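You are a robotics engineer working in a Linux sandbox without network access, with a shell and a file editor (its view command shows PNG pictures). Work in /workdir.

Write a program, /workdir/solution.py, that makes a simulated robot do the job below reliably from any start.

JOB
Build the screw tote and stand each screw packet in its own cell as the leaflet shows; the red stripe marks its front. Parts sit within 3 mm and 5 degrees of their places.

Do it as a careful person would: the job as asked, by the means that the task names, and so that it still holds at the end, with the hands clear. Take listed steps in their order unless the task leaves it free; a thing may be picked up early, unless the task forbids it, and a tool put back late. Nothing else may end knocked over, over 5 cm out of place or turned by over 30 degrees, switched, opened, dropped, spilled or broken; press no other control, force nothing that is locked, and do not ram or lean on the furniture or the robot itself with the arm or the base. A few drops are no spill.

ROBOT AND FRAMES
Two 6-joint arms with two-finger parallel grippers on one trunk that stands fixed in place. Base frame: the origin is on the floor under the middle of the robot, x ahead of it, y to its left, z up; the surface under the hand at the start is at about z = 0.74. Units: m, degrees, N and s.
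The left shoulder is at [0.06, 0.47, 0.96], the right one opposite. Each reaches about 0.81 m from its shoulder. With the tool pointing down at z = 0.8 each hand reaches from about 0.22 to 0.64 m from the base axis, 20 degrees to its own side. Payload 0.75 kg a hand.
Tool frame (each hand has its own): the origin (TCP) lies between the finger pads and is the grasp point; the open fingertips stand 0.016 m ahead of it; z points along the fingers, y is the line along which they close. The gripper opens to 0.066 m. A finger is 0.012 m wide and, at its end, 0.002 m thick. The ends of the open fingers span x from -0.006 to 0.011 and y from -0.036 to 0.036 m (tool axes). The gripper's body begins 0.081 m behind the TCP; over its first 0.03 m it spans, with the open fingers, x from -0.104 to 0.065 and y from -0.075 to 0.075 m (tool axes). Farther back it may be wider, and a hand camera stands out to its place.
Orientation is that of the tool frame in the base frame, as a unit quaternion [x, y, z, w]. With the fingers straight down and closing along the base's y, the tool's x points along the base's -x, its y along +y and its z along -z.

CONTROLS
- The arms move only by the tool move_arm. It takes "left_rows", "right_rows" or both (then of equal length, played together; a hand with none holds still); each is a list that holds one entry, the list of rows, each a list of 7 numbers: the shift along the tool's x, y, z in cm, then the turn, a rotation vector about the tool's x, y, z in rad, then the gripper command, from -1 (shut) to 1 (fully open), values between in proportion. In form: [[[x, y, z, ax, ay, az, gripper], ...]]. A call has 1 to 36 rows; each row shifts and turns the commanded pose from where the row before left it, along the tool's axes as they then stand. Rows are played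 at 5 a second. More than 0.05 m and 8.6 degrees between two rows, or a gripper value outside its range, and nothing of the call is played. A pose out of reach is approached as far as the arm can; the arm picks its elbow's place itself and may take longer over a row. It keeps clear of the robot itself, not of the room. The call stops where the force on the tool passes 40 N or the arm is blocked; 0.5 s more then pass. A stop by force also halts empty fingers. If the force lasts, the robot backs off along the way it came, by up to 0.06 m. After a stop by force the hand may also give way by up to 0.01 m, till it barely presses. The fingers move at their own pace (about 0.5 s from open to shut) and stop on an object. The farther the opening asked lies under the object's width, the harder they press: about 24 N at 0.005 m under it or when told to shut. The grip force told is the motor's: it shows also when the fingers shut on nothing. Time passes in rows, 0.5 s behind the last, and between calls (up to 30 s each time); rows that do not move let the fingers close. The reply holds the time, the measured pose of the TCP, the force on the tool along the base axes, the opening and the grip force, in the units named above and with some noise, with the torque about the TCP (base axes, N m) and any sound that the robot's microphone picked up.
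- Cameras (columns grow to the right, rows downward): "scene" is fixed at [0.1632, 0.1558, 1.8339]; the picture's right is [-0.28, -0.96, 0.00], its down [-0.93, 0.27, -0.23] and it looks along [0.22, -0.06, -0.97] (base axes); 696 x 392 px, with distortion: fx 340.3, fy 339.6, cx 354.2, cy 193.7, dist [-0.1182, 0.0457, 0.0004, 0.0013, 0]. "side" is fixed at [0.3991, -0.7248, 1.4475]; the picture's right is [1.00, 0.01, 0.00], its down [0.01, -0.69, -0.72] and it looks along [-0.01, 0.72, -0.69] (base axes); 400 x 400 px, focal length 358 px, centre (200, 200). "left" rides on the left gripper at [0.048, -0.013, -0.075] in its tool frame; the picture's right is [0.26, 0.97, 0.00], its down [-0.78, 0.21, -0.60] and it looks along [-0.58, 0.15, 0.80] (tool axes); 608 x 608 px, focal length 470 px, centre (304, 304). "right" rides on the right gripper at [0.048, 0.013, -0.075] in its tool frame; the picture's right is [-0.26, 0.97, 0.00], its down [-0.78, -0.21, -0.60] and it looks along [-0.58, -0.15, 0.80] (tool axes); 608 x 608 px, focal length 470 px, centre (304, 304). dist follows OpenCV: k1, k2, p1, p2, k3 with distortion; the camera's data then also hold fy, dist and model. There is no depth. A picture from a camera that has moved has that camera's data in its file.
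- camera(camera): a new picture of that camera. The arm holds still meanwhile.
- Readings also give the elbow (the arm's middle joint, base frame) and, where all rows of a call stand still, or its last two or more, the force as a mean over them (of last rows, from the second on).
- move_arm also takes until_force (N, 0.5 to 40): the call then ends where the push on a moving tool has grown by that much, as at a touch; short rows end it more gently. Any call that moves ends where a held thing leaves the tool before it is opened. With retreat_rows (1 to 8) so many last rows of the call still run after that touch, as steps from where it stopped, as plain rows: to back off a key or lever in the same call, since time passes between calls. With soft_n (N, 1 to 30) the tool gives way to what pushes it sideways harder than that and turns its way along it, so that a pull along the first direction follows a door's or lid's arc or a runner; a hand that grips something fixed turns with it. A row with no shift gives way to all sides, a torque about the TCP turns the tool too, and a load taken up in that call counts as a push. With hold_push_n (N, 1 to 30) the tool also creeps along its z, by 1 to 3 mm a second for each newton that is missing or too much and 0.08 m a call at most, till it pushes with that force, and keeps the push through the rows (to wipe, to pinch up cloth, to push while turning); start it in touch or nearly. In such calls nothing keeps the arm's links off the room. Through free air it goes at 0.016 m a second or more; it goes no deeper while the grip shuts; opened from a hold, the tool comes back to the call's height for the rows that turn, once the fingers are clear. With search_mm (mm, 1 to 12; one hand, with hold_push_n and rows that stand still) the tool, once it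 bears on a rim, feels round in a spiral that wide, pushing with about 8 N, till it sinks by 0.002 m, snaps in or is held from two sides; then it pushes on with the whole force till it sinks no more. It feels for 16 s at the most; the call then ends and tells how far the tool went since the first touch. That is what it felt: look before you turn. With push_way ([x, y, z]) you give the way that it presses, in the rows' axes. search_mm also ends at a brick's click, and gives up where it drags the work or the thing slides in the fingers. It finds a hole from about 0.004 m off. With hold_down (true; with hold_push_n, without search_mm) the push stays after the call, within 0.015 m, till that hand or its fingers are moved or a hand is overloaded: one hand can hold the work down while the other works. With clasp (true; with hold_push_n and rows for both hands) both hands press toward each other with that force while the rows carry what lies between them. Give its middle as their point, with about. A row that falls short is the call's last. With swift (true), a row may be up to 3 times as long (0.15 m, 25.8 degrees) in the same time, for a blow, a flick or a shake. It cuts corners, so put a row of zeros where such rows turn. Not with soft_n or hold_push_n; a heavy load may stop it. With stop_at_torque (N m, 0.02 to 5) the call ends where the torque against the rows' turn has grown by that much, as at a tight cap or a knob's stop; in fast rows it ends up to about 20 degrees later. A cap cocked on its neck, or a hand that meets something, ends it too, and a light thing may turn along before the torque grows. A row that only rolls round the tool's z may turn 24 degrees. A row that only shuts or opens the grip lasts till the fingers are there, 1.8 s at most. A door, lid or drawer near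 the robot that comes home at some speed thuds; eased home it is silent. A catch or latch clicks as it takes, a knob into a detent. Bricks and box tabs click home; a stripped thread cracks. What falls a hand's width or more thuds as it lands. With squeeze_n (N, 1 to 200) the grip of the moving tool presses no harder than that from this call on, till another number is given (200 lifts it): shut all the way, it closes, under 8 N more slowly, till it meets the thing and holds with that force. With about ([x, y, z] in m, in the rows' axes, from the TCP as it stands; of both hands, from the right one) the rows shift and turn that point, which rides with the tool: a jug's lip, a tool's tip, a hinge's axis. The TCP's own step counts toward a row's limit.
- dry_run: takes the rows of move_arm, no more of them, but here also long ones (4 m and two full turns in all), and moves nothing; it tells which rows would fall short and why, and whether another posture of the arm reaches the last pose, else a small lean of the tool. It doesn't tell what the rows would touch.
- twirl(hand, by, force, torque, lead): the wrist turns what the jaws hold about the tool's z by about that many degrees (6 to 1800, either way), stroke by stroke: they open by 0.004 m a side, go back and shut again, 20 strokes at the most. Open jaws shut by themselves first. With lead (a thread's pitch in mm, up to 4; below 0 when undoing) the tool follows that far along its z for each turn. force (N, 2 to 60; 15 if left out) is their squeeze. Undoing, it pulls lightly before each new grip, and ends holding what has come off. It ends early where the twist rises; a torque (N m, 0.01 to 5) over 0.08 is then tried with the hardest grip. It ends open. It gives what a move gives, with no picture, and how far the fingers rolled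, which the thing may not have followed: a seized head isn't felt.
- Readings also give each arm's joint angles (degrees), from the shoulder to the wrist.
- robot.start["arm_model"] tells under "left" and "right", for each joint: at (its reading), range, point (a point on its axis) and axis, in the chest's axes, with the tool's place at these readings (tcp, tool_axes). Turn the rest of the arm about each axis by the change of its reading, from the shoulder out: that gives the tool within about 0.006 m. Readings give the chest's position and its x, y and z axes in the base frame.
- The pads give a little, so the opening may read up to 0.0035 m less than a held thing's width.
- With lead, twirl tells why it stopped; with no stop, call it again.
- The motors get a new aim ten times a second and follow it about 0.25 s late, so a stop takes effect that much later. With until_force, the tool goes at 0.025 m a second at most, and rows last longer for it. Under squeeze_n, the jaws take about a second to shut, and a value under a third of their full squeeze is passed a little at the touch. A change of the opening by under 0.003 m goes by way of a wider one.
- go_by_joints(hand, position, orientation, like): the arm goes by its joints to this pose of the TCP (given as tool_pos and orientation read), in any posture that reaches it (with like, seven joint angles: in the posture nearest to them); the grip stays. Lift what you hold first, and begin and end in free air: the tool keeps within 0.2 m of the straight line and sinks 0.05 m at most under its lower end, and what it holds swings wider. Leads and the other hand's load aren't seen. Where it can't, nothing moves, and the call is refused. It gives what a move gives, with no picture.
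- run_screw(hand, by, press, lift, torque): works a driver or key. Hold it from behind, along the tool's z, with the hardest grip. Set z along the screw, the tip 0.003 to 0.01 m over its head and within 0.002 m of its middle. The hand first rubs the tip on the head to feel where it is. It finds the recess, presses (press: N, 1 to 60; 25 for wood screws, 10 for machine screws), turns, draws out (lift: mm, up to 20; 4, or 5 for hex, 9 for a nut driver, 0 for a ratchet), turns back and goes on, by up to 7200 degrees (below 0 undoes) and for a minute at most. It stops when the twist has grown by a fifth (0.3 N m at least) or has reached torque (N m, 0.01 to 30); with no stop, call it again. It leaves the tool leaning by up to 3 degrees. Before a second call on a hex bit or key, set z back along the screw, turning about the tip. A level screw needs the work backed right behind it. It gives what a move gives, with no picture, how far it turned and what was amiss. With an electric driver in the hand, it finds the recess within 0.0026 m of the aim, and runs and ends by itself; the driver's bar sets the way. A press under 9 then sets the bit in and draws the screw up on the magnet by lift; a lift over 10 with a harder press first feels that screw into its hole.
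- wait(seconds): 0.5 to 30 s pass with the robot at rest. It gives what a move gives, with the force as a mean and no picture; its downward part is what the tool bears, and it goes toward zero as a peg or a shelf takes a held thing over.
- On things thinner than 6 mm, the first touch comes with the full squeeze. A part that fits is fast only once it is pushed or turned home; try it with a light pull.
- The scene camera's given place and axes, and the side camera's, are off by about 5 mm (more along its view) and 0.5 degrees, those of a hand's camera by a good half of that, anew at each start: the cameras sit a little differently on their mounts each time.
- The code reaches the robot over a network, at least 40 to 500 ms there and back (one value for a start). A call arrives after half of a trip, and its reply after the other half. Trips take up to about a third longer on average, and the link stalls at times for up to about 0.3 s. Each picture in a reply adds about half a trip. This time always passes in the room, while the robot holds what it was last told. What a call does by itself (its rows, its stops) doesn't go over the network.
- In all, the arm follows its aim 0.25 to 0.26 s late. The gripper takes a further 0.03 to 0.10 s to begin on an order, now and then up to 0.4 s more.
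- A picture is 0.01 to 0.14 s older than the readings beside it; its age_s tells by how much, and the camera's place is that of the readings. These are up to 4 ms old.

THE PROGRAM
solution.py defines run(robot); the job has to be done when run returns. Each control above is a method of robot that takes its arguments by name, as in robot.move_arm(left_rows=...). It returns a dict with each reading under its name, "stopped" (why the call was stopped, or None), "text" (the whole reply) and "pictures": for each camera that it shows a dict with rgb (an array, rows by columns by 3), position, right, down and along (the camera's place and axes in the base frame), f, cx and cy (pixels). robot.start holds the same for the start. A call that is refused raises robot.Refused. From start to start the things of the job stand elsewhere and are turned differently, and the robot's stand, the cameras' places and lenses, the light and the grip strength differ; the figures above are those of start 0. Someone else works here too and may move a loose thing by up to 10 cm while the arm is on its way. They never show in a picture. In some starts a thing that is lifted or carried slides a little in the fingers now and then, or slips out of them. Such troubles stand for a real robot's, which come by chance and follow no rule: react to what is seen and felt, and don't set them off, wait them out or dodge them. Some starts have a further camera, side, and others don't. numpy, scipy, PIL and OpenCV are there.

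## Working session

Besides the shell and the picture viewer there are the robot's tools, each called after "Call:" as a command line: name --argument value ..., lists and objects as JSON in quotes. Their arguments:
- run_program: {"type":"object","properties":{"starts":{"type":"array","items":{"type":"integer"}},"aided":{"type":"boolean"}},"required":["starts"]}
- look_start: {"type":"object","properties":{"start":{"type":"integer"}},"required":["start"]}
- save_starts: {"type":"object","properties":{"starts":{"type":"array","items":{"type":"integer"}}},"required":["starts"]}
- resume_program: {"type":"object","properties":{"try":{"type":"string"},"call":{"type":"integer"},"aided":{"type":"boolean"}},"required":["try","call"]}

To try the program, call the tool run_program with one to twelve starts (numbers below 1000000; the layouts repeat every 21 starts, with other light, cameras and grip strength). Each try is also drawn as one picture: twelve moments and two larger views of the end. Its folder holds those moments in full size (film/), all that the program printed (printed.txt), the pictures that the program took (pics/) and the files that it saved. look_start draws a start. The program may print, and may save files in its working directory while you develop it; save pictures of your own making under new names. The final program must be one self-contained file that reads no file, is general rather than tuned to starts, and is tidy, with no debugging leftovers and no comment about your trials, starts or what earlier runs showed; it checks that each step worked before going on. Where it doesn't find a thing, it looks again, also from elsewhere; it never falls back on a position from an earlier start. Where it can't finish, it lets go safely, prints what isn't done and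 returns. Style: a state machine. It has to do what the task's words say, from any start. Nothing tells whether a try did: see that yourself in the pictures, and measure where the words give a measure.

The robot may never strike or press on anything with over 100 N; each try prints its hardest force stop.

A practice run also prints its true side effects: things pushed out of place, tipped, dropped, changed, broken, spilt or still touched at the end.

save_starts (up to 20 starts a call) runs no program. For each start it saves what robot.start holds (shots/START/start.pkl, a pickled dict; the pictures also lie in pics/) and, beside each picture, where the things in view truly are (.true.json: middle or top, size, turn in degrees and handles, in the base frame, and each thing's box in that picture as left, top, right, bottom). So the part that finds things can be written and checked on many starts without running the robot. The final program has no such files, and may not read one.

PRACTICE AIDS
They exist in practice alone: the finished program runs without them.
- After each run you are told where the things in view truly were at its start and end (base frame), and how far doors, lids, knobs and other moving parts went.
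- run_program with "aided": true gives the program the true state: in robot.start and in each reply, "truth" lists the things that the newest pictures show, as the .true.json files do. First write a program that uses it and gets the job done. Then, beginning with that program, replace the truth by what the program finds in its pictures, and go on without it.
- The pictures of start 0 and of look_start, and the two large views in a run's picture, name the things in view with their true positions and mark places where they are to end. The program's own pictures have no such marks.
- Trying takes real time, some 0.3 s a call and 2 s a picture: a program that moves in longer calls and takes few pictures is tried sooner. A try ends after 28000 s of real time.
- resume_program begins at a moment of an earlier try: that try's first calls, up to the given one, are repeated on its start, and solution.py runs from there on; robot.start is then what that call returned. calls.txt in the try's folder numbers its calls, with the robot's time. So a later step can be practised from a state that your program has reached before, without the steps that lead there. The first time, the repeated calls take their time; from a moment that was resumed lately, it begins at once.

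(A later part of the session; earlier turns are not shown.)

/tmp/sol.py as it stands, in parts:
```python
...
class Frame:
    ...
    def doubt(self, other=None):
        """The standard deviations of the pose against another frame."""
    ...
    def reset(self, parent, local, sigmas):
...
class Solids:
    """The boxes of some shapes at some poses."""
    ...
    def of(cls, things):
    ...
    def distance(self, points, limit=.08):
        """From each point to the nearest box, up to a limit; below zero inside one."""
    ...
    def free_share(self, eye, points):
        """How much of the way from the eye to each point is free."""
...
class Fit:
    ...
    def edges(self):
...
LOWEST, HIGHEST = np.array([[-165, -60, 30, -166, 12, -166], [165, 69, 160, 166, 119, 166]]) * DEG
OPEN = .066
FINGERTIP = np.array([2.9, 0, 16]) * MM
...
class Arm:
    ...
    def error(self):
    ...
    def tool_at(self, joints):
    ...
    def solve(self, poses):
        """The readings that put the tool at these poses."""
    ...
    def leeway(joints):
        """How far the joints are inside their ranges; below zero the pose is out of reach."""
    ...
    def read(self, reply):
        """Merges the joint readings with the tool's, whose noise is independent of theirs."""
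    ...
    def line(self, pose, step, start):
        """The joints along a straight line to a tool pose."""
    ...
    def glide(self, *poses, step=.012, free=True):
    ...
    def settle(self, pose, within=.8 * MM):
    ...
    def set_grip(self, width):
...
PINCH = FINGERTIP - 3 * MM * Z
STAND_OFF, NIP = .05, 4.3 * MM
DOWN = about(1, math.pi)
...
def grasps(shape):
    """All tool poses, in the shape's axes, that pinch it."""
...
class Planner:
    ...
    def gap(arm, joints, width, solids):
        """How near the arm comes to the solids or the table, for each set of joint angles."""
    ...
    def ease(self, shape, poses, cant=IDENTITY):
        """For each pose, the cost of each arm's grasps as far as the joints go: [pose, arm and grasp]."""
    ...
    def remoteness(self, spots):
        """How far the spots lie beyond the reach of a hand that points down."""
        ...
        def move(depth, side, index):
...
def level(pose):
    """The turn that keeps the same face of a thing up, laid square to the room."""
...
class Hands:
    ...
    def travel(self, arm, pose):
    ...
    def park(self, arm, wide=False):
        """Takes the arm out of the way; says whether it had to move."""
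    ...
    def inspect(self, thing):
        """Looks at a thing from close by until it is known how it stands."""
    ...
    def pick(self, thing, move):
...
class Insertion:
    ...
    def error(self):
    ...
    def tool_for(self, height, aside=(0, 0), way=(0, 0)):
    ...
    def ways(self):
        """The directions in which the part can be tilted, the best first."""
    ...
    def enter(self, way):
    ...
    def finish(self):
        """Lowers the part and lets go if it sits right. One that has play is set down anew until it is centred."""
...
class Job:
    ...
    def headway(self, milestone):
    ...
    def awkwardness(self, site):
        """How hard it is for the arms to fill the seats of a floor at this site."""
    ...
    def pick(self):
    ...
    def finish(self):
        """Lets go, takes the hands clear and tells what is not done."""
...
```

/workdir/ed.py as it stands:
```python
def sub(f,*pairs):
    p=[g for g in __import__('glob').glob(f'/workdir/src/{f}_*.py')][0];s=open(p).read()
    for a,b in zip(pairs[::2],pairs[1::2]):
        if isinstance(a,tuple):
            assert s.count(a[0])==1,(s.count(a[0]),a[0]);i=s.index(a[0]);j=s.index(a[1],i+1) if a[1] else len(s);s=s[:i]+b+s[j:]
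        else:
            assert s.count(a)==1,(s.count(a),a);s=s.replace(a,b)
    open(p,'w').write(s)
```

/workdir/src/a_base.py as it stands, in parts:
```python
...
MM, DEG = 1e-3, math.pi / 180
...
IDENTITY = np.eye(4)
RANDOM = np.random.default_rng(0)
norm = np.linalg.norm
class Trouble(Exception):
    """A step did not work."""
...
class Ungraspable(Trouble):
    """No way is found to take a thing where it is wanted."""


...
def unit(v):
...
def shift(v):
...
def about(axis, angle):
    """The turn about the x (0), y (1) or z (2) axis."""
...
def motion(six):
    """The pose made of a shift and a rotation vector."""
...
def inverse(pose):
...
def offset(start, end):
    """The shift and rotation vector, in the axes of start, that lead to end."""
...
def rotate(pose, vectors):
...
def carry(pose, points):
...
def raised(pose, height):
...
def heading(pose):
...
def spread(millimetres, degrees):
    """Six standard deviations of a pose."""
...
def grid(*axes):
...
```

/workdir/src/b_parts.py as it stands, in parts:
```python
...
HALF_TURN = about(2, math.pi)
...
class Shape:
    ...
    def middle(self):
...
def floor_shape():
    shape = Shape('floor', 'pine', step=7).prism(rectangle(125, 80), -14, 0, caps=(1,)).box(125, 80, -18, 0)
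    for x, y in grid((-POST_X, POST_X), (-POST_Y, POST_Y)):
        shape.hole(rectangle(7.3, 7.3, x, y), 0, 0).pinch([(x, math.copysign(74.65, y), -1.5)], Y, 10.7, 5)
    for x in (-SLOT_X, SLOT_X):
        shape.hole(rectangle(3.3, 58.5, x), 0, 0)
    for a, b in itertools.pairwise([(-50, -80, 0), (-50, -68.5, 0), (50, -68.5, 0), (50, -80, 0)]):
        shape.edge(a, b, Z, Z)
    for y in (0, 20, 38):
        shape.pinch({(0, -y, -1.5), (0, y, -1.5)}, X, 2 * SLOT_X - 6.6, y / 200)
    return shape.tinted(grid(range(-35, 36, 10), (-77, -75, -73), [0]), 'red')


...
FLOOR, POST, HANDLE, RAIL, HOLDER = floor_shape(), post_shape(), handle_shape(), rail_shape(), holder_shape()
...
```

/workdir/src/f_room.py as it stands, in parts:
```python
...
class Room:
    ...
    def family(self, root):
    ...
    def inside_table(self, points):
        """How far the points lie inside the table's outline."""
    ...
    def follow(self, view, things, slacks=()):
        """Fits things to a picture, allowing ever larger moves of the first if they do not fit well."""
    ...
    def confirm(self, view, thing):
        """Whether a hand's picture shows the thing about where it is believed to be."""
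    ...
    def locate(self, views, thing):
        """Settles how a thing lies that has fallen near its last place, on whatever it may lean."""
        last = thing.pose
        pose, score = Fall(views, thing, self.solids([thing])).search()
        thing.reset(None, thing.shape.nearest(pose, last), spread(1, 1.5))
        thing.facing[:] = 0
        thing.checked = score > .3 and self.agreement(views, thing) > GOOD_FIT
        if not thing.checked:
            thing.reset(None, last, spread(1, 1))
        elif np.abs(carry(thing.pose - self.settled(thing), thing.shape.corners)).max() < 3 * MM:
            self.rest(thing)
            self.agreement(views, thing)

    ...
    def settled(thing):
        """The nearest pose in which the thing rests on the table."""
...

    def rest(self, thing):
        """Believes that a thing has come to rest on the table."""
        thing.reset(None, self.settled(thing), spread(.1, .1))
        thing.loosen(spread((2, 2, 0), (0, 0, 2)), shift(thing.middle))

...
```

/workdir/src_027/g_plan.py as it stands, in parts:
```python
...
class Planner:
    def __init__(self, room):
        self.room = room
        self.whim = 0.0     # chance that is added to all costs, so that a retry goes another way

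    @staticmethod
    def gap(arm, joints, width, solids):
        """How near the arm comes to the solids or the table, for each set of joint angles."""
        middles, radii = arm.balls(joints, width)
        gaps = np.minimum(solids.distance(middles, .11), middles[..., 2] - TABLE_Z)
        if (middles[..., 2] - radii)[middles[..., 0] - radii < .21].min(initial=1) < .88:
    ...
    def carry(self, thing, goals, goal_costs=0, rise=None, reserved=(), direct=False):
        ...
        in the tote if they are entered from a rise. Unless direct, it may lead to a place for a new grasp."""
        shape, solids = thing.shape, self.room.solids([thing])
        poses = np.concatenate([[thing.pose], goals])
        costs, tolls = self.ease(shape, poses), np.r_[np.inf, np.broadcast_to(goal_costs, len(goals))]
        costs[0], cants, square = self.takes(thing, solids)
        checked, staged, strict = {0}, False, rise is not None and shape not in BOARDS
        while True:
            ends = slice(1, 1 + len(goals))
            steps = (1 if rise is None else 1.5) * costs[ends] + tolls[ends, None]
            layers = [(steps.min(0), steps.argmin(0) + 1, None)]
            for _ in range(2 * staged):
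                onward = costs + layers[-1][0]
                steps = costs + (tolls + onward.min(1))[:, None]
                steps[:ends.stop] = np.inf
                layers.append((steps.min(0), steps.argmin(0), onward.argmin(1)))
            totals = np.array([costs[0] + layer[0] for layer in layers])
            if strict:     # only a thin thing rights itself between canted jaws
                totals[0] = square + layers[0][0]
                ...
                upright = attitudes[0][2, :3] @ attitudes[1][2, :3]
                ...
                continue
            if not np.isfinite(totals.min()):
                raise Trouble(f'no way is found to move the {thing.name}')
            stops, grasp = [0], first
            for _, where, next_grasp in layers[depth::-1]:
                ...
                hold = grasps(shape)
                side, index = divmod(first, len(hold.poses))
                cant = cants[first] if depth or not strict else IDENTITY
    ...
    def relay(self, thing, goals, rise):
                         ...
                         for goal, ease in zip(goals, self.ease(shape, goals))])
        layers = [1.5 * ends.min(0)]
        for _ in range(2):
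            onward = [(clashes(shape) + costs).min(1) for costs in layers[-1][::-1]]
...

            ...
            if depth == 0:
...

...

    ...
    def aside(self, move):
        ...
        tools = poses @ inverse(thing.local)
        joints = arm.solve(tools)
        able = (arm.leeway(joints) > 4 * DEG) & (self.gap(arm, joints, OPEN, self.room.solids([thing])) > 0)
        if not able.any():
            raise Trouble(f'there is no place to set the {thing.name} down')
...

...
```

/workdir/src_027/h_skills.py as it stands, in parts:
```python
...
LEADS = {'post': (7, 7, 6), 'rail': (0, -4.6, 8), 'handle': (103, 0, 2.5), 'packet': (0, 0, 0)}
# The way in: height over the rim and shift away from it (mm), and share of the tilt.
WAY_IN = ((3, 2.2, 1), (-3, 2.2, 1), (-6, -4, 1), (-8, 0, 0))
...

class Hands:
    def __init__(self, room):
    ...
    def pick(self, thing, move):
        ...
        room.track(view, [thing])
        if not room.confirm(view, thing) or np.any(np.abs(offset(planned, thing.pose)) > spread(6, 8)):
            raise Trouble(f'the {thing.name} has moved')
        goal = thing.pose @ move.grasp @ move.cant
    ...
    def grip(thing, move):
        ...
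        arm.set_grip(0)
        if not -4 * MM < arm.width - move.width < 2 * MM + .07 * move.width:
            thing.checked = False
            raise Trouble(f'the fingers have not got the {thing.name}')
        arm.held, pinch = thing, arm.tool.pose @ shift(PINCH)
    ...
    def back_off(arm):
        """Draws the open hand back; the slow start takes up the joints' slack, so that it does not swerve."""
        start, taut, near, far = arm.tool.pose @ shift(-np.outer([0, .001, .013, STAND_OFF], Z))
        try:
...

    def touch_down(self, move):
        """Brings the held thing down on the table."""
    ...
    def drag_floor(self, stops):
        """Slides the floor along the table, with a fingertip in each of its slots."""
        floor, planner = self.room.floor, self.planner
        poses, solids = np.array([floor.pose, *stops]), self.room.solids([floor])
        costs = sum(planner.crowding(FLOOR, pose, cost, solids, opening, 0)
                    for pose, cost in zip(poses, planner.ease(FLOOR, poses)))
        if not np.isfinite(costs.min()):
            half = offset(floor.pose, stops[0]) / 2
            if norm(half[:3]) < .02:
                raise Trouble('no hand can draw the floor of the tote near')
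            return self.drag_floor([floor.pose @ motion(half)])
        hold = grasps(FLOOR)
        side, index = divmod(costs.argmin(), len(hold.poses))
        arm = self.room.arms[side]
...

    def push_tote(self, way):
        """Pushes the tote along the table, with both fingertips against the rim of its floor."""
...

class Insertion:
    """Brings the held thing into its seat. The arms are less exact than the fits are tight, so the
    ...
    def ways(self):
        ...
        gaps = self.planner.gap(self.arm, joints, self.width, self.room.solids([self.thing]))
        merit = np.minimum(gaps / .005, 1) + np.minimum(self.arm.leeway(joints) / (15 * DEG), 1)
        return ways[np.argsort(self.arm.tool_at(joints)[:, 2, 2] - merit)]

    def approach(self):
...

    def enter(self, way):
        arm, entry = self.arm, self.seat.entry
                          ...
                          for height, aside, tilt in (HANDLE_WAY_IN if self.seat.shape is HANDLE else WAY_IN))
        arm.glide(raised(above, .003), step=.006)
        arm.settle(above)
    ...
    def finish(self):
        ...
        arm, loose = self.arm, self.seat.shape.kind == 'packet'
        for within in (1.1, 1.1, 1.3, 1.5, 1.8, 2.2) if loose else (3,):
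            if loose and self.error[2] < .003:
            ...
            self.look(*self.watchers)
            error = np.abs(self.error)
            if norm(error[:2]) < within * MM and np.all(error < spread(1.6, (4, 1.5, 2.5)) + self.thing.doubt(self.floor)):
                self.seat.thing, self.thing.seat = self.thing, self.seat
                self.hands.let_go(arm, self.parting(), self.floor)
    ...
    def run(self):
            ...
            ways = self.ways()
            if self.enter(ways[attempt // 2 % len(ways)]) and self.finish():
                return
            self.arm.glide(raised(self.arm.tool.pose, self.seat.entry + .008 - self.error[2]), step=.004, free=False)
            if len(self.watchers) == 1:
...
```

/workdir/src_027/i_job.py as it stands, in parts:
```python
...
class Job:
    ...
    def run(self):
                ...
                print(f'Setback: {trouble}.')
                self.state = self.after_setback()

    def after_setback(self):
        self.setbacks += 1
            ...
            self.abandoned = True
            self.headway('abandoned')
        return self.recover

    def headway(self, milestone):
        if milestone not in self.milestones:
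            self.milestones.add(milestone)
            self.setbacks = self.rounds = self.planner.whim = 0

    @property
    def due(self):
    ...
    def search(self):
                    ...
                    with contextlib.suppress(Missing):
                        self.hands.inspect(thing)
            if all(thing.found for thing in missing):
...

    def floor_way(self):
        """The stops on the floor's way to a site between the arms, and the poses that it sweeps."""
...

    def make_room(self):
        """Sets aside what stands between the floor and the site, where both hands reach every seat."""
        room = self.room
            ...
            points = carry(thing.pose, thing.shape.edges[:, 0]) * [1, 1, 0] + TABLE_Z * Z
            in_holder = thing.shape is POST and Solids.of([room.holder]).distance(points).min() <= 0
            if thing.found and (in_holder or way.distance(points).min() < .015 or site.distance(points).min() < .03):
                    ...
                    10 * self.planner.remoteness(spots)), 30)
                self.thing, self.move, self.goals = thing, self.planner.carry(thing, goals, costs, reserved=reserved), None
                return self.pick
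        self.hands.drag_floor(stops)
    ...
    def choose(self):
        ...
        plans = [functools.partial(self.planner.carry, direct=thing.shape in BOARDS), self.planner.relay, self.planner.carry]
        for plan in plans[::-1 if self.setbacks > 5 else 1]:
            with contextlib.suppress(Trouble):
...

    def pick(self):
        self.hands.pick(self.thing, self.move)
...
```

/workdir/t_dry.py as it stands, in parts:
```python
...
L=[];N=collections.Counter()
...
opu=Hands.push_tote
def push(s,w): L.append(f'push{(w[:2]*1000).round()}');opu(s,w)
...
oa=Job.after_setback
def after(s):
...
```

```bash
cd /workdir && cat > t.py <<'EOF'
from ed import sub
sub('a','''    """No way is found to take a thing where it is wanted."""''','''    """A loose thing lies so that the fingers cannot get at it."""''')
sub('f','''        elif np.abs(carry(thing.pose - self.settled(thing), thing.shape.corners)).max() < 3 * MM:
''','''        elif self.on_table(thing):
''','''    def rest(self, thing):''','''    def on_table(self, thing):
        return np.abs(carry(thing.pose - self.settled(thing), thing.shape.corners)).max() < 3 * MM

    def rest(self, thing):''')
sub('g','''        self.whim = 0.0     # chance that is added to all costs, so that a retry goes another way
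''','''        self.whim = 0.0     # chance that is added to all costs, so that a retry goes another way
        self.misses = collections.Counter()     # how often each arm has failed to enter a seat

    @property
    def distrust(self):
        return np.array([.5 * self.misses[arm] for arm in self.room.arms])
''','''            steps = (1 if rise is None else 1.5) * costs[ends] + tolls[ends, None]
''','''            steps = costs[ends] + tolls[ends, None]
            if rise is not None:
                steps += .5 * costs[ends] + self.distrust.repeat(len(square) // 2)
''','''                raise Trouble(f'no way is found to move the {thing.name}')
''','''                hemmed_in = thing.parent is None and costs[0].min() > 3
                raise (Ungraspable if hemmed_in else Trouble)(f'no way is found to move the {thing.name}')
''','''        layers = [1.5 * ends.min(0)]
''','''        layers = [1.5 * ends.min(0) + self.distrust[:, None]]
''','''        joints = arm.solve(tools)
        able = (arm.leeway(joints) > 4 * DEG) & (self.gap(arm, joints, OPEN, self.room.solids([thing])) > 0)
''','''        joints = arm.solve(np.array([tools, raised(tools, .025), tools @ shift(-STAND_OFF * Z)]))
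        able = (arm.leeway(joints).min(0) > 0) & (self.gap(arm, joints[0], OPEN, self.room.solids([thing])) > 0)
''')
sub('b','''Y, 10.7, 5)''','''Y, 10.7, 12)''')
sub('h',('''# The way in: height''','''class Hands'''),'''# The way in: height over the rim and shift away from it (mm), share of the tilt, and shift toward the
# shoulder (mm), which makes up for the outward creep of an arm that bears on something.
WAY_IN = ((3, 2.2, 1, 0), (-3, 2.2, 1, .8), (-6, -4, 1, 2), (-8, 0, 0, 2))
WAYS_IN = {'rail': ((3, 2.2, 1, 0), (-3, 2.2, 1, .8), (-6, -3, 1, 2), (-7, 2, 0, 2.3), (-8, 0, 0, 2)),
           'handle': ((3, 3, 1, 0), (-4, 3, 1, 0), (-6, -2.5, 1, 0), (-9, -2, 0, 0)),
           'packet': ((3, 0, 0, 0), (-8, 0, 0, 0))}
PUSH_STEP = .013    # in a slower push the tote judders, and the packets wander


''','''        if not room.confirm(view, thing) or np.any(np.abs(offset(planned, thing.pose)) > spread(6, 8)):
''','''        there = room.confirm(view, thing) or thing is arm.other.held
        if not there or np.any(np.abs(offset(planned, thing.pose)) > spread(6, 8)):
''','''        if not -4 * MM < arm.width - move.width < 2 * MM + .07 * move.width:
            thing.checked = False
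''','''        thing.checked = -4 * MM < arm.width - move.width < 2 * MM + .07 * move.width
        if not thing.checked:
''',('''        start, taut, near, far = arm.tool.pose''','''    def touch_down'''),
'''        path = arm.solve(arm.tool.pose @ shift(-np.outer([.01, .02, .08, .14, .2, .26, .5, .75, 1], STAND_OFF * Z)))
        path = np.clip(path, LOWEST - 6 * DEG, HIGHEST + 6 * DEG)
        try:
            arm.follow(path)
        except Stopped:
            arm.set_grip(min(arm.grip + .004, OPEN))
            arm.follow(np.linspace(arm.joints, path[-1], 10)[1:])

''','''        """Slides the floor along the table, with a fingertip in each of its slots."""
        floor, planner = self.room.floor, self.planner
''','''        """Slides the floor along the table, with a fingertip in each of its slots or else with a corner ahead."""
        floor, planner, hold = self.room.floor, self.planner, grasps(FLOOR)
''','''        if not np.isfinite(costs.min()):
            half = offset(floor.pose, stops[0]) / 2
''','''        half, pinches = offset(floor.pose, stops[0]) / 2, carry(hold.poses, PINCH)
        costs[np.tile((norm(pinches, axis=1) > .1) & (unit(pinches) @ unit(half)[:3] < .999), 2)] = np.inf
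        if not np.isfinite(costs.min()):
''','''        hold = grasps(FLOOR)
        side, index''','''        side, index''',('''    def push_tote''','''class Insertion'''),
'''    def push(self, thing, contact, way, width):
        """Pushes a thing with the fingertips, which meet it along the contact's x. Says whether a hand can."""
        solids, others = self.room.solids(), self.room.solids(self.room.family(thing))
        ahead, options = unit(way), []
        for arm, lean, roll in itertools.product(self.room.arms, np.arange(-10, 56, 5) * DEG, (0, math.pi)):
            tool = contact @ about(1, -lean) @ about(2, roll) @ DOWN @ shift(-FINGERTIP)
            poses = shift([-.012 * ahead + .03 * Z, -.012 * ahead, way, way + .03 * ahead]) @ tool
            joints = arm.solve(poses)
            merit = min(arm.leeway(joints).min(), .2) - .2 * abs(lean - 35 * DEG)
            if merit > -.1 and min(self.planner.gap(arm, joints[:2], width, solids).min(),
                                   self.planner.gap(arm, joints[2], width, others)) > .002:
                options.append((merit, arm, poses))
        if not options:
            return False
        _, arm, (above, ready, end, _) = max(options, key=lambda option: option[0])
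        self.park(arm.other)
        arm.set_grip(min(arm.grip, width))
        self.travel(arm, above)
        arm.set_grip(width)
        arm.glide(ready)
        arm.settle(ready)
        try:
            shares = (1 - np.cos(np.linspace(0, math.pi, 3 + int(norm(way) / PUSH_STEP)))) / 2
            stroke = shift(np.outer(shares - 1, way + .008 * ahead) + .008 * ahead) @ end
            arm.follow([*arm.line(stroke[0], .005, ready), *arm.solve(stroke[1:])], free=False)
        finally:
            gone = max((arm.tool.pose - ready)[:3, 3] @ ahead - .012, 0)
            thing.reset(None, shift(gone * ahead) @ thing.pose, spread((10, 4, .1), (.1, .1, 6)))
            thing.checked = False
        start = arm.tool.pose
        arm.glide(shift(-.015 * ahead + .005 * Z) @ start, shift(-.04 * ahead + .05 * Z) @ start, free=False)
        return True

    def push_tote(self, way):
        """Pushes the tote along the table, with both fingertips against the rim of its floor."""
        floor = self.room.floor
        facing = floor.pose @ (IDENTITY if rotate(floor.pose, Y) @ way > 0 else HALF_TURN)
        across, ahead, _ = rotate(inverse(facing), way)
        contact = facing @ shift([-.085 * across / ahead, -.085, -.009]) @ about(2, math.pi / 2)
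        if not self.push(floor, contact, way, OPEN):
            raise Trouble('no hand can push the tote')

    def shove(self, thing):
        """Pushes a thing that cannot be gripped toward free space."""
        room, own = self.room, Solids.of([thing])
        outline, square = carry(thing.pose, thing.shape.edges[::2, 0]), heading(thing.pose @ inverse(level(thing.pose)))
        others, options = room.solids([thing]), []
        for angle, length in grid(square + np.arange(0, 360, 15) * DEG, (.03, .06, .1)):
            way = length * rotate(about(2, angle), X)
            gaps = others.distance(outline + np.linspace(0, 1, 11)[:, None, None] * way, .03)
            if gaps.min() > min(gaps[0].min(), 0) - .002 and room.inside_table(outline + way).min() > .02:
                cost = self.planner.remoteness((thing.middle + way)[None])[0] / 10 + length / 50 - gaps[-1].mean()
                options.append((cost + self.planner.whim * RANDOM.random() * MM, angle, way))
        for _, angle, way in sorted(options, key=lambda option: option[0]):
            behind = thing.middle - .2 * unit(way)
            point = behind + own.free_share(behind, thing.middle[None]) * (thing.middle - behind)
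            if self.push(thing, shift(point) @ about(2, angle), way, 0):
                return
        raise Trouble(f'no hand can push the {thing.name} free')


''','''        merit = np.minimum(gaps / .005, 1) + np.minimum(self.arm.leeway(joints) / (15 * DEG), 1)
        return ways[np.argsort(self.arm.tool_at(joints)[:, 2, 2] - merit)]
''','''        leeway = self.arm.leeway(joints)
        able = leeway >= min(leeway.max(), -4 * DEG)
        merit = np.minimum(gaps / .005, 1) + np.minimum(leeway / (15 * DEG), 1) - self.arm.tool_at(joints)[:, 2, 2]
        return ways[able][np.argsort(-merit[able])]
''',('''    def enter(self, way):''','''        arm.glide(raised(above, .003)'''),'''    def enter(self, way, brace):
        arm, entry = self.arm, self.seat.entry
        inward = brace * unit(carry(inverse(self.place), arm.shoulder)[:2])
        above, *onward = (self.tool_for(entry + height * MM, (aside * way + back * inward) * MM, tilt * way)
                          for height, aside, tilt, back in WAYS_IN.get(self.seat.shape.kind, WAY_IN))
''','''        for within in (1.1, 1.1, 1.3, 1.5, 1.8, 2.2) if loose else (3,):''','''        for within in (1.1, 1.2, 1.5, 1.9, 4.5) if loose else (1.6,):''',
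'''            error = np.abs(self.error)
            if norm(error[:2]) < within * MM and np.all(error < spread(1.6, (4, 1.5, 2.5)) + self.thing.doubt(self.floor)):
''','''            error, limit = np.abs(self.error), spread(max(within, 1.6), (4, max(within, 1.5), 2.5))
            if norm(error[:2]) * loose < within * MM and np.all(error < limit + self.thing.doubt(self.floor)):
''','''            if self.enter(ways[attempt // 2 % len(ways)]) and self.finish():
                return
''','''            if self.enter(ways[attempt // 2 % len(ways)], .4 if attempt % 2 else 1) and self.finish():
                return
            self.planner.misses[self.arm] += 1
''')
sub('i','''                self.state = self.after_setback()

    def after_setback(self):''','''                self.state = self.after_setback(trouble)

    def after_setback(self, trouble):''','''            self.headway('abandoned')
        return self.recover
''','''            self.headway('abandoned')
        elif isinstance(trouble, Ungraspable):
            return self.dislodge
        return self.recover
''','''            self.setbacks = self.rounds = self.planner.whim = 0
''','''            self.setbacks = self.rounds = self.planner.whim = 0
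            self.planner.misses.clear()
''','''        """Sets aside what stands between the floor and the site, where both hands reach every seat."""''',
'''        """Draws the floor to a site where both hands reach every seat. First sets aside what stands
        in its way or on top of something else."""''',
('''            in_holder = thing.shape is POST''','''                self.hands.inspect(thing)'''),
'''            in_way = way.distance(points).min() < .015 or site.distance(points).min() < .03
            if thing.found and (in_way or not room.on_table(thing)):
''','''                self.thing, self.move, self.goals = thing, self.planner.carry(thing, goals, costs, reserved=reserved), None
''','''                self.thing, self.goals = thing, None
                self.move = self.planner.carry(thing, goals, costs, reserved=reserved)
''',('''        for plan in plans[::-1 if''','''    def pick(self)'''),'''        *plans, last_plan = plans[::-1 if self.setbacks > 5 else 1]
        for plan in plans:
            with contextlib.suppress(Trouble):
                self.move = plan(thing, goals, rise=rise)
                return self.pick
        self.move = last_plan(thing, goals, rise=rise)
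        return self.pick

    def dislodge(self):
        """Has a thing that cannot be gripped looked at anew; every other time it is first pushed free."""
        self.thing.astray, self.thing.checked = True, False
        if self.setbacks % 2 == 0:
            self.hands.shove(self.thing)
        return self.decide

''',('''    def floor_way(self):''','''    def make_room'''),'''    def floor_routes(self):
        """Lists of stops that lead the floor toward a site between the arms, the best first."""
        start = self.room.floor.pose
        costs = self.planner.ease(FLOOR, start[None]).reshape(2, -1).min(0)
        pinches = carry(grasps(FLOOR).poses[np.argsort(costs)], PINCH) * [1, 1, 0]
        for corner in itertools.takewhile(lambda pinch: norm(pinch) > .1, pinches):     # the slots are out of reach
            yield [start @ shift(.05 * unit(corner))]
        if self.sites is None:
            places = grid([max(.338, self.room.table[0, 0] + .078)], np.arange(-.12, .121, .01), [start[2, 3]])
            self.sites = sorted(shift(places) @ about(2, math.copysign(math.pi / 2, heading(start))),
                                key=lambda site: self.awkwardness(site) + 40 * abs(site[1, 3]))
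        for site in self.sites:
            yield [site]
            yield [shift((start - site)[0, 3] * .8 * X) @ site, site]

    def floor_way(self):
        """The stops of the best route that keeps the floor clear of the rack, and the poses that it sweeps."""
        start, rack = self.room.floor.pose, Solids.of(self.room.family(self.room.rack))
        for stops in self.floor_routes():
            swept = np.concatenate([a @ motion(np.linspace(0, 1, 9)[1:, None] * offset(a, b))
                                    for a, b in itertools.pairwise([start, *stops])])
            gaps = [rack.distance(carry(pose, FLOOR.edges[:, 0])).min() for pose in (start, *swept)]
            if gaps[-1] > .03 and min(gaps) > min(gaps[0] - .003, .02):
                return stops, swept
        raise Trouble('there is no site for the tote between the arms')

''')
EOF
python3 t.py && cat src/y_log.py && cat dev.py | head -80 && cat smoke.py
```

```text
import time as _t,traceback as _tb,os as _os
np.set_printoptions(linewidth=200,suppress=True,precision=2)
class DEV: limit=3600;mute=False;n=1;t=0;job=None;f=None;pic=0;moves=[];stop=None;truth=None;robot=None;views=[];t0=_t.time();resume=None;exp=None
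def log(*a):
    if DEV.mute: return
    if DEV.f is None: DEV.f=open('log.txt','w')
    print(f'[{DEV.n} {DEV.t:.0f}]',*a,file=DEV.f,flush=True)
def six(v): return np.r_[v[:3]/MM,v[3:]/DEG].round(2)
def flush():
    for name,v,room,pic in DEV.views:
        cv2.imwrite(f'o{name}.jpg',draw(v,room.present),[1,88])
    DEV.views.clear()
class Proxy:
    def __init__(s,r): s.r=r;s.start=r.start;s.Refused=r.Refused
    def __getattr__(s,k):
        def f(**kw):
            if k!='camera': flush()
            r=getattr(s.r,k)(**kw);DEV.n+=1;DEV.t=r.get('time_s',DEV.t)
            if k=='camera': r['pictures'][kw['camera']].update(n=DEV.n,truth=r.get('truth'))
            else:
                DEV.last=r;odd={a:b for a,b in r.items() if not a.startswith(('left_','right_','chest','text','time_s','pictures','truth')) and b and 'joints allow' not in a and a!='stops so far'}
                if odd: log('REPLY',odd,r['text'][:300].replace('\n',' | ') if r['stopped'] else '')
            return r
        return f
def wrap(cls,name):
    def deco(fn):
        old=getattr(cls,name);new=lambda s,*a,**k:fn(old,s,*a,**k);new.__name__=name;setattr(cls,name,new)
    return deco
@wrap(Room,'view')
def _(old,s,pic,frame):
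    v=old(s,pic,frame);v.n=pic.get('n',0);DEV.views.append((f'{v.n:04d}',v,s,pic))
    s2=s.belief.cov;s.belief.cov=s2.astype(np.float32) if 0 else s2
    open(f'v{v.n:04d}.snap','wb').write(freeze((s,frame,{k:x for k,x in pic.items() if k!='rgb'}),DEV.robot));return v
@wrap(Room,'follow')
def _(old,s,v,th,*a):
    b=inverse(v.frame.pose)@th[0].pose;f=old(s,v,th,*a)
    log(f'    fit@{v.n} {th[0].name} n{f.count} q{f.quality:.2f} z{f.state@f.state:.0f}',six(offset(b,inverse(v.frame.pose)@th[0].pose)).round(1));return f
@wrap(Room,'sight')
def _(old,s,v,th,*a):
    r=old(s,v,th,*a);log(f'    sight@{v.n} {th.name} {r[1]:.2f}',r[0][:3,3]/MM);return r
@wrap(Arm,'follow')
def _(old,s,path,*a,**k):
    q=s.joints;c,way=s.commands(path);r=old(s,path,*a,**k);DEV.moves.append((s.side,DEV.n,q,path[-1],c[-1],way,s.joints,s.held and s.held.name,len(path),path[-1]-(path[-2] if len(path)>1 else q)))
    log(f'      move {s.side} rows{len(path)} to',(s.tool.pose[:3,3]/MM).round(1),'err',((s.tool.pose-s.tool_at(path[-1]))[:3,3]/MM).round(1),'dq',(s.joints-path[-1])/DEG,'w',s.width);return r
def _plan(old,s,th,*a,**k):
    t=_t.process_time();m=old(s,th,*a,**k);ln=lambda p:round(math.degrees(math.acos(np.clip(-(p@m.grasp)[2,2],-1,1))))
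    log(f'  PLAN {th.name} {m.arm.side} from',(th.middle/MM).round(),'to',(m.target[:3,3]/MM).round(),'lean',ln(th.pose),ln(m.target),'at',(carry(m.grasp,PINCH)/MM).round(),'w',m.width,'final',m.final,[(x.arm.side[0],*(carry(x.grasp,PINCH)/MM).round().tolist()) for x in (m.onward,m.onward and m.onward.onward) if x],f'{_t.process_time()-t:.1f}s');return m
wrap(Planner,'carry')(_plan);wrap(Planner,'relay')(_plan)
@wrap(Room,'locate')
def _(old,s,views,th):
    open(f'l{DEV.n:04d}.snap','wb').write(freeze((s,th,[v.n for v in views],[v.covered for v in views]),DEV.robot))
    a=th.middle;DEV.mute=True;old(s,views,th);DEV.mute=False
    log('  LOCATE',th.name,th.checked,f'{DEV.score:.2f}',(a/MM).round(),'->',(th.middle/MM).round(),th.pose[2,:3],[round(float(Fit(v,[th],s.present).quality),2) for v in views])
    cv2.imwrite(f'l{DEV.n:04d}.jpg',np.hstack([draw(v,s.present,focus=[th]) for v in views]))
@wrap(Fall,'search')
def _(old,s):
    r=old(s);DEV.score=r[1];return r
@wrap(Insertion,'look')
def _(old,s,*a):
    r=old(s,*a);log('  ERR',s.thing.name,r,six(s.error),'sd',six(s.thing.doubt(s.floor)));return r
@wrap(Room,'audit')
def _(old,s,views,th):
    DEV.mute=True;r=old(s,views,th);fs=[Fit(v,[th],s.present) for v in views];DEV.mute=False
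    log('  AUDIT',th.name,r,f'{th.seat.misfit():.2f}',six(offset(th.seat.local,th.local)).round(1),[(f.count,round(float(f.quality),2)) for f in fs]);return r
def _state(name):
    @wrap(Job,name)
    def _(old,s):
        log('STATE',name,s.thing and s.thing.name,f'real {_t.time()-DEV.t0:.0f} cpu {_t.process_time():.0f}');open(f's{DEV.n:04d}_{name}.snap','wb').write(freeze(s,DEV.robot))
        if name in('choose','tidy') and s.thing and s.thing.seat: log('  SEATED',s.thing.name,six(offset(s.thing.seat.local,s.thing.local)))
        if DEV.stop and DEV.stop(s,name) or _t.time()-DEV.t0>DEV.limit: raise KeyboardInterrupt
        try: return old(s)
        except (Trouble,DEV.robot.Refused) as e: log('TROUBLE',e,[f.name for f in _tb.extract_tb(e.__traceback__) if f.name not in('_','<lambda>')]);raise
for _n in [k for k,v in vars(Job).items() if callable(v) and v.__code__.co_argcount==1 and k not in('run','floor_way','headway','decide','after_setback','carry_on') and k[0]!='_']: _state(_n)
def run(robot):
    DEV.robot=robot=Proxy(robot)
    try:
        if DEV.resume:
            import base64;job=thaw(base64.b64decode(DEV.resume),robot)
        else: job=Job(robot)
        DEV.job=job
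        DEV.exp(job) if DEV.exp else job.run()
    except KeyboardInterrupt: pass
    except Exception as e: log('CRASH',repr(e),[f'{f.name}:{f.line}' for f in _tb.extract_tb(e.__traceback__) if f.name not in('_','<lambda>','run')][-3:]);print('CRASH',repr(e))
    flush();pickle.dump(DEV.moves,open('moves.pkl','wb'));log('END',f'real {_t.time()-DEV.t0:.0f}')
print=lambda *a,_p=print,**k:None if a[0].startswith('Setback') else _p(*a,**k)
"""offline helpers: from dev import *"""
import glob,pickle,json,sys,time,types
import numpy as np,cv2
from mont import mont
def source(dev=False): return '\n\n'.join(open(f).read() for f in sorted(glob.glob('/workdir/src/[a-w]_*.py')))
S=types.ModuleType('sol');sys.modules['sol']=S
open('/tmp/sol.py','w').write(source()+'\n\n'+open('/workdir/src/x_draw.py').read());exec(compile(open('/tmp/sol.py').read(),'/tmp/sol.py','exec'),S.__dict__)
globals().update({k:v for k,v in S.__dict__.items() if not k.startswith('__')})
np.set_printoptions(linewidth=200,suppress=True,precision=2)
class Fake:
    class Refused(Exception): pass
    def __init__(s,start): s.start=start
import os
def picfile(run,n):
    """the picture taken by log call n"""
    calls=[l.split() for l in open(f'{run}/calls.txt')];k=sum(c[3]=='camera' for c in calls[:n-1+FIRST(run)])-sum(c[3]=='camera' for c in calls[:FIRST(run)])
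    fs=sorted((f for f in glob.glob(f'{run}/pics/*.png') if not os.path.basename(f).startswith('000')),key=lambda f:int(os.path.basename(f).split('_')[0]))
    return fs[k-1]
def FIRST(run): return 0
def snap(run,n):
    if not run.startswith('runs'): run=glob.glob(f'/workdir/runs/{run}*')[0]
    room,frame,pic=thaw(open(f'{run}/v{n:04d}.snap','rb').read())
    vs=sorted(glob.glob(f'{run}/v*.snap'));k=vs.index(f'{run}/v{n:04d}.snap')
    fs=sorted((f for f in glob.glob(f'{run}/pics/*.png')),key=lambda f:int(os.path.basename(f).split('_')[0]))
    pic['rgb']=cv2.imread(fs[k-len(vs)])[...,::-1].copy();return room,room.view(pic,frame)
def top(room,marks=(),name=None):
    im=np.full((560,1100,3),255,np.uint8);P=lambda p:np.c_[550-p[:,1]*700,660-p[:,0]*700].astype(np.int32)
    t=room.table;cv2.polylines(im,[cv2.convexHull(P(grid(t[:,0],t[:,1])))],True,(0,0,0))
    for a in room.arms:
        cv2.circle(im,tuple(map(int,P(a.shoulder[None])[0])),int(.595*700),(200,200,200))
        m,r=a.balls(a.joints,a.width)
        for c,k in zip(P(m),r): cv2.circle(im,tuple(map(int,c)),int(k*700),(230,230,230))
    C=dict(red=(0,0,255),orange=(0,128,255),yellow=(0,200,200),green=(0,160,0),blue=(255,0,0),purple=(200,0,160))
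    for sh,po in [(t.shape,t.pose) for t in room.present]+[room.leaflet]:
        for c in carry(po,sh.corners).reshape(-1,8,3): cv2.polylines(im,[cv2.convexHull(P(c))],True,C.get(sh.tint,(40,70,110)),1,cv2.LINE_AA)
    for c in P(np.array(marks).reshape(-1,3)): cv2.circle(im,tuple(map(int,c)),2,(0,0,0),-1)
    if name: cv2.imwrite(name,im)
    return im
import traceback as _T
sys.excepthook=lambda t,e,tb:print('EXC',repr(e)[:200],[f'{f.name}:{f.line[:70]}' for f in _T.extract_tb(tb)][-2:])
def job(run,n):
    """the last job snapshot at or before call n"""
    f=[f for f in sorted(glob.glob(f'/workdir/runs/{run}/s*.snap')) if int(os.path.basename(f)[1:5])<=n][-1];return thaw(open(f,'rb').read())
"""runs solution.py against a stub robot for a few calls"""
import sys,os,pickle,types,copy
os.makedirs('/tmp/smoke',exist_ok=True);st=pickle.load(open('/workdir/shots/0/start.pkl','rb'));os.chdir('/tmp/smoke')
class R:
    start=st;n=0
    class Refused(Exception): pass
    def __getattr__(s,k):
        def f(**kw):
            R.n+=1
            if R.n>8: raise KeyboardInterrupt
            return dict(copy.deepcopy(st),stopped=None,text='')
        return f
S=types.ModuleType('solution');sys.modules['solution']=S;exec(compile(open('/workdir/solution.py').read(),'/workdir/solution.py','exec'),S.__dict__)
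try: S.run(R())
except KeyboardInterrupt: pass
print('smoke ok',R.n)
```

```bash
cd /workdir && cat > t.py <<'EOF'
from ed import sub
sub('i',('''        costs = self.planner.ease(FLOOR, start[None])''','''        for site in self.sites:'''),'''        if self.sites is None:
            places = grid([max(.338, self.room.table[0, 0] + .078)], np.arange(-.12, .121, .01), [start[2, 3]])
            self.sites = sorted(shift(places) @ about(2, math.copysign(math.pi / 2, heading(start))),
                                key=lambda site: self.awkwardness(site) + 40 * abs(site[1, 3]))
        costs = self.planner.ease(FLOOR, start[None]).reshape(2, -1).min(0)
        pinches = carry(grasps(FLOOR).poses[np.argsort(costs)], PINCH) * [1, 1, 0]
        for corner in itertools.takewhile(lambda pinch: norm(pinch) > .1, pinches):     # the slots are out of reach
            yield [start @ shift(.05 * unit(corner))]
''','''        self.floor_near = norm(offset(stops[-1], room.floor.pose)[:3]) < .015
''','''        self.floor_near = any(site is stops[-1] for site in self.sites) and norm(offset(stops[-1], room.floor.pose)[:3]) < .015
''')
sub('y',"('run','floor_way',","('run','floor_way','floor_routes',")
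EOF
python3 t.py; cat t_dry.py; cat src/x_draw.py | tail -16; for s in 55 59 60 62 66; do echo == $s; grep -E "TROUBLE|LOCATE" runs/028_start$s*/log.txt | tail -12 | cut -c1-150 | uniq -f2 | tail -4; done
```

```text
"""t_dry.py snapglob... : runs the job from a snapshot with ideal arms and no vision"""
from dev import *
import traceback
class F: quality=1.
L=[];N=collections.Counter()
def follow(s,path,free=True):
    path=np.array(path);N['rows']+=len(path)+4.5;N['calls']+=1
    if s.leeway(path).min()<-4*DEG: L.append(f'!range{s.leeway(path).min()/DEG:.0f}')
    if Planner.apart(s,path).min()<.02: L.append(f'!apart{Planner.apart(s,path).min()/MM:.0f}{[f.name for f in traceback.extract_stack()][-4:-1]}')
    s.joints=path[-1];s.torque=burden(s.joints);return ''
def set_grip(s,w): s.grip=w;s.width=w or N['w']
def confirm(s,v,t): t.checked=True;t.facing[0]=9;t.attach(t.parent);t.belief.fade(t.slot,0,spread(.05,.05));return True
def look(s,*arms): N['pics']+=len(arms);return [types.SimpleNamespace(frame=a.camera) for a in arms]
Arm.sync=lambda s:None;Arm.follow=follow;Arm.set_grip=set_grip;Room.confirm=confirm;Room.look=look;Room.track=Room.review=lambda *a:None;Room.follow=lambda *a:F
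Room.audit=lambda *a:True
op=Hands.pick
def pick(s,t,m):
    N['w']=m.width;ln=lambda p:round(math.degrees(math.acos(np.clip(-(p@m.grasp)[2,2],-1,1))))
    L.append(f'{t.name[:3]}{m.arm.side[0].upper()}{ln(t.pose) or ""}{"/%d"%ln(m.target) if ln(m.target)!=ln(t.pose) else ""}{"" if m.final else "*"}');op(s,t,m)
Hands.pick=pick
opu=Hands.push_tote
def push(s,w): L.append(f'push{(w[:2]*1000).round()}');opu(s,w)
Hands.push_tote=push
oa=Job.after_setback
def after(s):
    e=sys.exc_info()[1];L.append(f'\n  !!{e} {[f.name for f in traceback.extract_tb(e.__traceback__)][1:]}');N['sb']+=1;open(f'/tmp/fail{N["name"]}_{N["sb"]}.snap','wb').write(freeze(s,s.room.robot))
    return oa(s) if N['sb']<3 else None
Job.after_setback=after;S.print=lambda *a:None
def go(job,name):
    [b.reset(job.room.rack,s[1],spread(.1,.1)) for b,s in zip(job.room.boards,RACK_SLOTS) if b.parent is job.room.rack]
    job.room.stands=[Frame(job.room.belief,job.room.floor,IDENTITY,spread(1,1)) for _ in range(3)]
    for s in job.seats[13:]: s.local[:2,3]=np.sign(s.local[:2,3])*[CELL_X*MM,CELL_Y*MM];s.step=7+bool(s.local[0,3])
    job.milestones=set();L.clear();N.clear();N['name']=name;t=time.process_time();job.run()
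    print(name,' '.join(L),f"| open {sum(not s.thing for s in job.seats)} real~{(N['rows']*.13+N['calls']*.3+N['pics']*2.3)/60:.0f}min cpu{time.process_time()-t:.0f}",flush=True)
if __name__=='__main__':
    for f in sys.argv[1:]: go(thaw(open(f,'rb').read(),Fake(None)),f.split('/')[1][9:])
        if isinstance(o,(Shape,type)):
            for k,v in globals().items():
                if v is o and k!='Rotation': return k
            for k,v in PACKETS.items():
                if v is o: return 'P'+':'+k
        if o is s.robot: return 'robot'
class _U(pickle.Unpickler):
    def persistent_load(s,k): return s.robot if k=='robot' else PACKETS[k[2:]] if k[:2]=='P:' else globals()[k]
def freeze(o,robot):
    f=io.BytesIO();p=_P(f);p.robot=robot;p.dump(o);return zlib.compress(f.getvalue(),1)
def thaw(b,robot=None):
    u=_U(io.BytesIO(zlib.decompress(b)));u.robot=robot;return u.load()
Arm.claims=[];Arm.lesson=None
Job.sites=None;Job.floor_near=Job.unverified=False
Seat.mended=0
Job.milestones=set()
== 55
[521 1069] TROUBLE the left arm stopped: injected ['insert', 'run', 'approach', 'travel', 'reach', 'follow', 'send']
[532 1090]   LOCATE divider True 0.34 [358. -22. 799.] -> [349.   0. 763.] [-0.01  0.99 -0.1 ] [0.74, 0.73, 0.74]
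[542 1113] TROUBLE no way is found to seat the divider ['choose']
== 59
[96 206]   LOCATE post True 0.68 [ 419. -369.  806.] -> [ 430. -438.  751.] [ 1. -0.  0.] [0.81, 0.9, 0.81]
[112 248] TROUBLE the left arm stopped: injected ['set_down', 'put', 'touch_down', 'travel', 'reach', 'follow', 'send']
[123 267]   LOCATE rail True 0.77 [415. 335. 849.] -> [396. 269. 800.] [-0. -0.  1.] [0.95, 0.99, 1.0]
[164 351] TROUBLE no hand can draw the floor of the tote near ['make_room', 'drag_floor', 'drag_floor', 'drag_floor', 'drag_floor']
== 60
[482 957] TROUBLE the left arm stopped: injected ['insert', 'run', 'approach', 'travel', 'reach', 'follow', 'send']
[493 975]   LOCATE divider True 0.68 [561. 397. 899.] -> [536. 399. 783.] [-0.   -0.7   0.71] [0.94, 0.88, 1.0]
[494 975] TROUBLE no way is found to seat the divider ['choose']
== 62
[470 1009] TROUBLE the left arm stopped: injected ['insert', 'run', 'approach', 'travel', 'reach', 'follow', 'send']
[481 1029]   LOCATE divider True 0.49 [555. 378. 813.] -> [572. 454. 780.] [-0.   -0.75  0.66] [0.98, 0.96, 0.91]
[482 1029] TROUBLE no way is found to seat the divider ['choose']
== 66
[394 785] TROUBLE the left arm stopped: injected ['insert', 'run', 'approach', 'travel', 'reach', 'follow', 'send']
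[405 808]   LOCATE divider True 0.46 [608. 365. 832.] -> [629. 390. 780.] [-0.    0.75  0.66] [1.0, 0.66, 0.91]
[406 808] TROUBLE no way is found to seat the divider ['choose']
```

```bash
cd /workdir && export OMP_NUM_THREADS=1 OPENBLAS_NUM_THREADS=1 && echo "Planner.misses=collections.Counter()" >> src/x_draw.py && python3 - <<'EOF'
s=open('t_dry.py').read()
s=s.replace("def after(s):","def after(s,tr):").replace("return oa(s) if N['sb']<3","return oa(s,tr) if N['sb']<5")
s=s.replace("""opu=Hands.push_tote
def push(s,w): L.append(f'push{(w[:2]*1000).round()}');opu(s,w)
Hands.push_tote=push""","""opu=Hands.push
def push(s,t,c,w,g):
    r=opu(s,t,c,w,g)
    if r: L.append(f'push{(w[:2]*1000).round()}@{(c[:3,3]*1000).round()}')
    return r
Hands.push=push
def locate(s,v,t): t.checked=True
Room.locate=locate""")
open('t_dry.py','w').write(s)
EOF
ls runs/028_start55*/s054*.snap runs/028_start59*/s016*.snap runs/028_start60*/s049*.snap runs/028_start62*/s048*.snap runs/028_start66*/s040*.snap
```

```text
runs/028_start55/s0541_choose.snap
runs/028_start55/s0542_choose.snap
runs/028_start55/s0542_recover.snap
runs/028_start55/s0542_take_stock.snap
runs/028_start55/s0543_choose.snap
runs/028_start55/s0543_recover.snap
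runs/028_start55/s0543_take_stock.snap
runs/028_start55/s0544_choose.snap
runs/028_start55/s0544_recover.snap
runs/028_start55/s0545_choose.snap
runs/028_start55/s0545_recover.snap
runs/028_start55/s0546_choose.snap
runs/028_start55/s0546_recover.snap
runs/028_start55/s0547_choose.snap
runs/028_start55/s0547_recover.snap
runs/028_start55/s0548_choose.snap
runs/028_start55/s0548_recover.snap
runs/028_start55/s0549_choose.snap
runs/028_start55/s0549_recover.snap
runs/028_start59/s0163_make_room.snap
runs/028_start59/s0164_make_room.snap
runs/028_start59/s0164_recover.snap
runs/028_start59/s0164_take_stock.snap
runs/028_start59/s0165_make_room.snap
runs/028_start59/s0165_recover.snap
runs/028_start59/s0166_make_room.snap
runs/028_start59/s0166_recover.snap
runs/028_start59/s0167_make_room.snap
runs/028_start59/s0167_recover.snap
runs/028_start59/s0168_make_room.snap
runs/028_start59/s0168_recover.snap
runs/028_start59/s0169_make_room.snap
runs/028_start59/s0169_recover.snap
runs/028_start60/s0493_choose.snap
runs/028_start60/s0493_take_stock.snap
runs/028_start60/s0494_choose.snap
runs/028_start60/s0494_recover.snap
runs/028_start60/s0494_take_stock.snap
runs/028_start60/s0495_choose.snap
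runs/028_start60/s0495_recover.snap
runs/028_start60/s0495_take_stock.snap
runs/028_start60/s0496_choose.snap
runs/028_start60/s0496_recover.snap
runs/028_start60/s0497_choose.snap
runs/028_start60/s0497_recover.snap
runs/028_start60/s0498_choose.snap
runs/028_start60/s0498_recover.snap
runs/028_start60/s0499_choose.snap
runs/028_start60/s0499_recover.snap
runs/028_start62/s0481_choose.snap
runs/028_start62/s0481_take_stock.snap
runs/028_start62/s0482_choose.snap
runs/028_start62/s0482_recover.snap
runs/028_start62/s0482_take_stock.snap
runs/028_start62/s0483_choose.snap
runs/028_start62/s0483_recover.snap
runs/028_start62/s0483_take_stock.snap
runs/028_start62/s0484_choose.snap
runs/028_start62/s0484_recover.snap
runs/028_start62/s0485_choose.snap
runs/028_start62/s0485_recover.snap
runs/028_start62/s0486_choose.snap
runs/028_start62/s0486_recover.snap
runs/028_start62/s0487_choose.snap
runs/028_start62/s0487_recover.snap
runs/028_start62/s0488_choose.snap
runs/028_start62/s0488_recover.snap
runs/028_start62/s0489_choose.snap
runs/028_start62/s0489_recover.snap
runs/028_start66/s0405_choose.snap
runs/028_start66/s0405_take_stock.snap
runs/028_start66/s0406_choose.snap
runs/028_start66/s0406_recover.snap
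runs/028_start66/s0406_take_stock.snap
runs/028_start66/s0407_choose.snap
runs/028_start66/s0407_recover.snap
runs/028_start66/s0407_take_stock.snap
runs/028_start66/s0408_choose.snap
runs/028_start66/s0408_recover.snap
runs/028_start66/s0409_choose.snap
runs/028_start66/s0409_recover.snap
```

```bash
cd /workdir && export OMP_NUM_THREADS=1 OPENBLAS_NUM_THREADS=1 && (timeout 500 python3 t_dry.py runs/028_start55/s0541_choose.snap runs/028_start59/s0163_make_room.snap runs/028_start60/s0493_choose.snap > /tmp/a.txt 2>&1 & timeout 500 python3 t_dry.py runs/028_start62/s0481_choose.snap runs/028_start66/s0405_choose.snap > /tmp/b.txt 2>&1; wait); cut -c1-330 /tmp/a.txt /tmp/b.txt
```

```text
55 
  !!no way is found to move the divider ['choose', 'carry'] push[ 88. -48.]@[297.  29. 763.] divR6* divL61/15 lonL shoL lonL15 shoL45 hanL raiL15 raiR15 yelR15 oraR45* oraL bluR30* bluL15 purR redR30 greR15 push[85.  0.]@[275.  11. 749.] push[80.  0.]@[368.  11. 749.] holR | open 0 real~18min cpu40
59 posR raiL greR30 floR15 posR raiL greL15 floR30 floR15 posR posL posR45 posR divL divL lonL lonL15 shoL shoL45 hanL15 raiL15 raiR15 yelR15 oraR redR15 bluR30* bluL15 purR greL15 push[90.  0.]@[259.  10. 749.] push[90.  0.]@[357.  10. 749.] holR15 | open 0 real~24min cpu52
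60 
  !!no way is found to move the divider ['choose', 'carry'] push[ 13. -99.]@[529. 456. 783.] divL44/0 divL lonL lonL shoL shoL30 hanL15 raiL15 raiL30 yelR15 oraR45* oraL greR redR30 bluR30* bluL15* bluL purR push[90.  0.]@[264.  13. 749.] push[80.  0.]@[362.  13. 749.] holL15 | open 0 real~18min cpu35
62 
  !!no way is found to move the divider ['choose', 'carry'] push[91. 42.]@[569. 453. 780.] 
  !!no way is found to move the divider ['choose', 'carry'] 
  !!no way is found to move the divider ['choose', 'carry'] 
  !!no hand can push the divider free ['dislodge', 'shove'] 
  !!no way is found to move the divider ['choose', 'carry'] | open 14 real~1min cpu5
66 
  !!no way is found to move the divider ['choose', 'carry'] 
  !!no hand can push the divider free ['dislodge', 'shove'] 
  !!no way is found to move the divider ['choose', 'carry'] 
  !!no way is found to move the divider ['choose', 'carry'] 
  !!no hand can push the divider free ['dislodge', 'shove'] | open 14 real~1min cpu5
```

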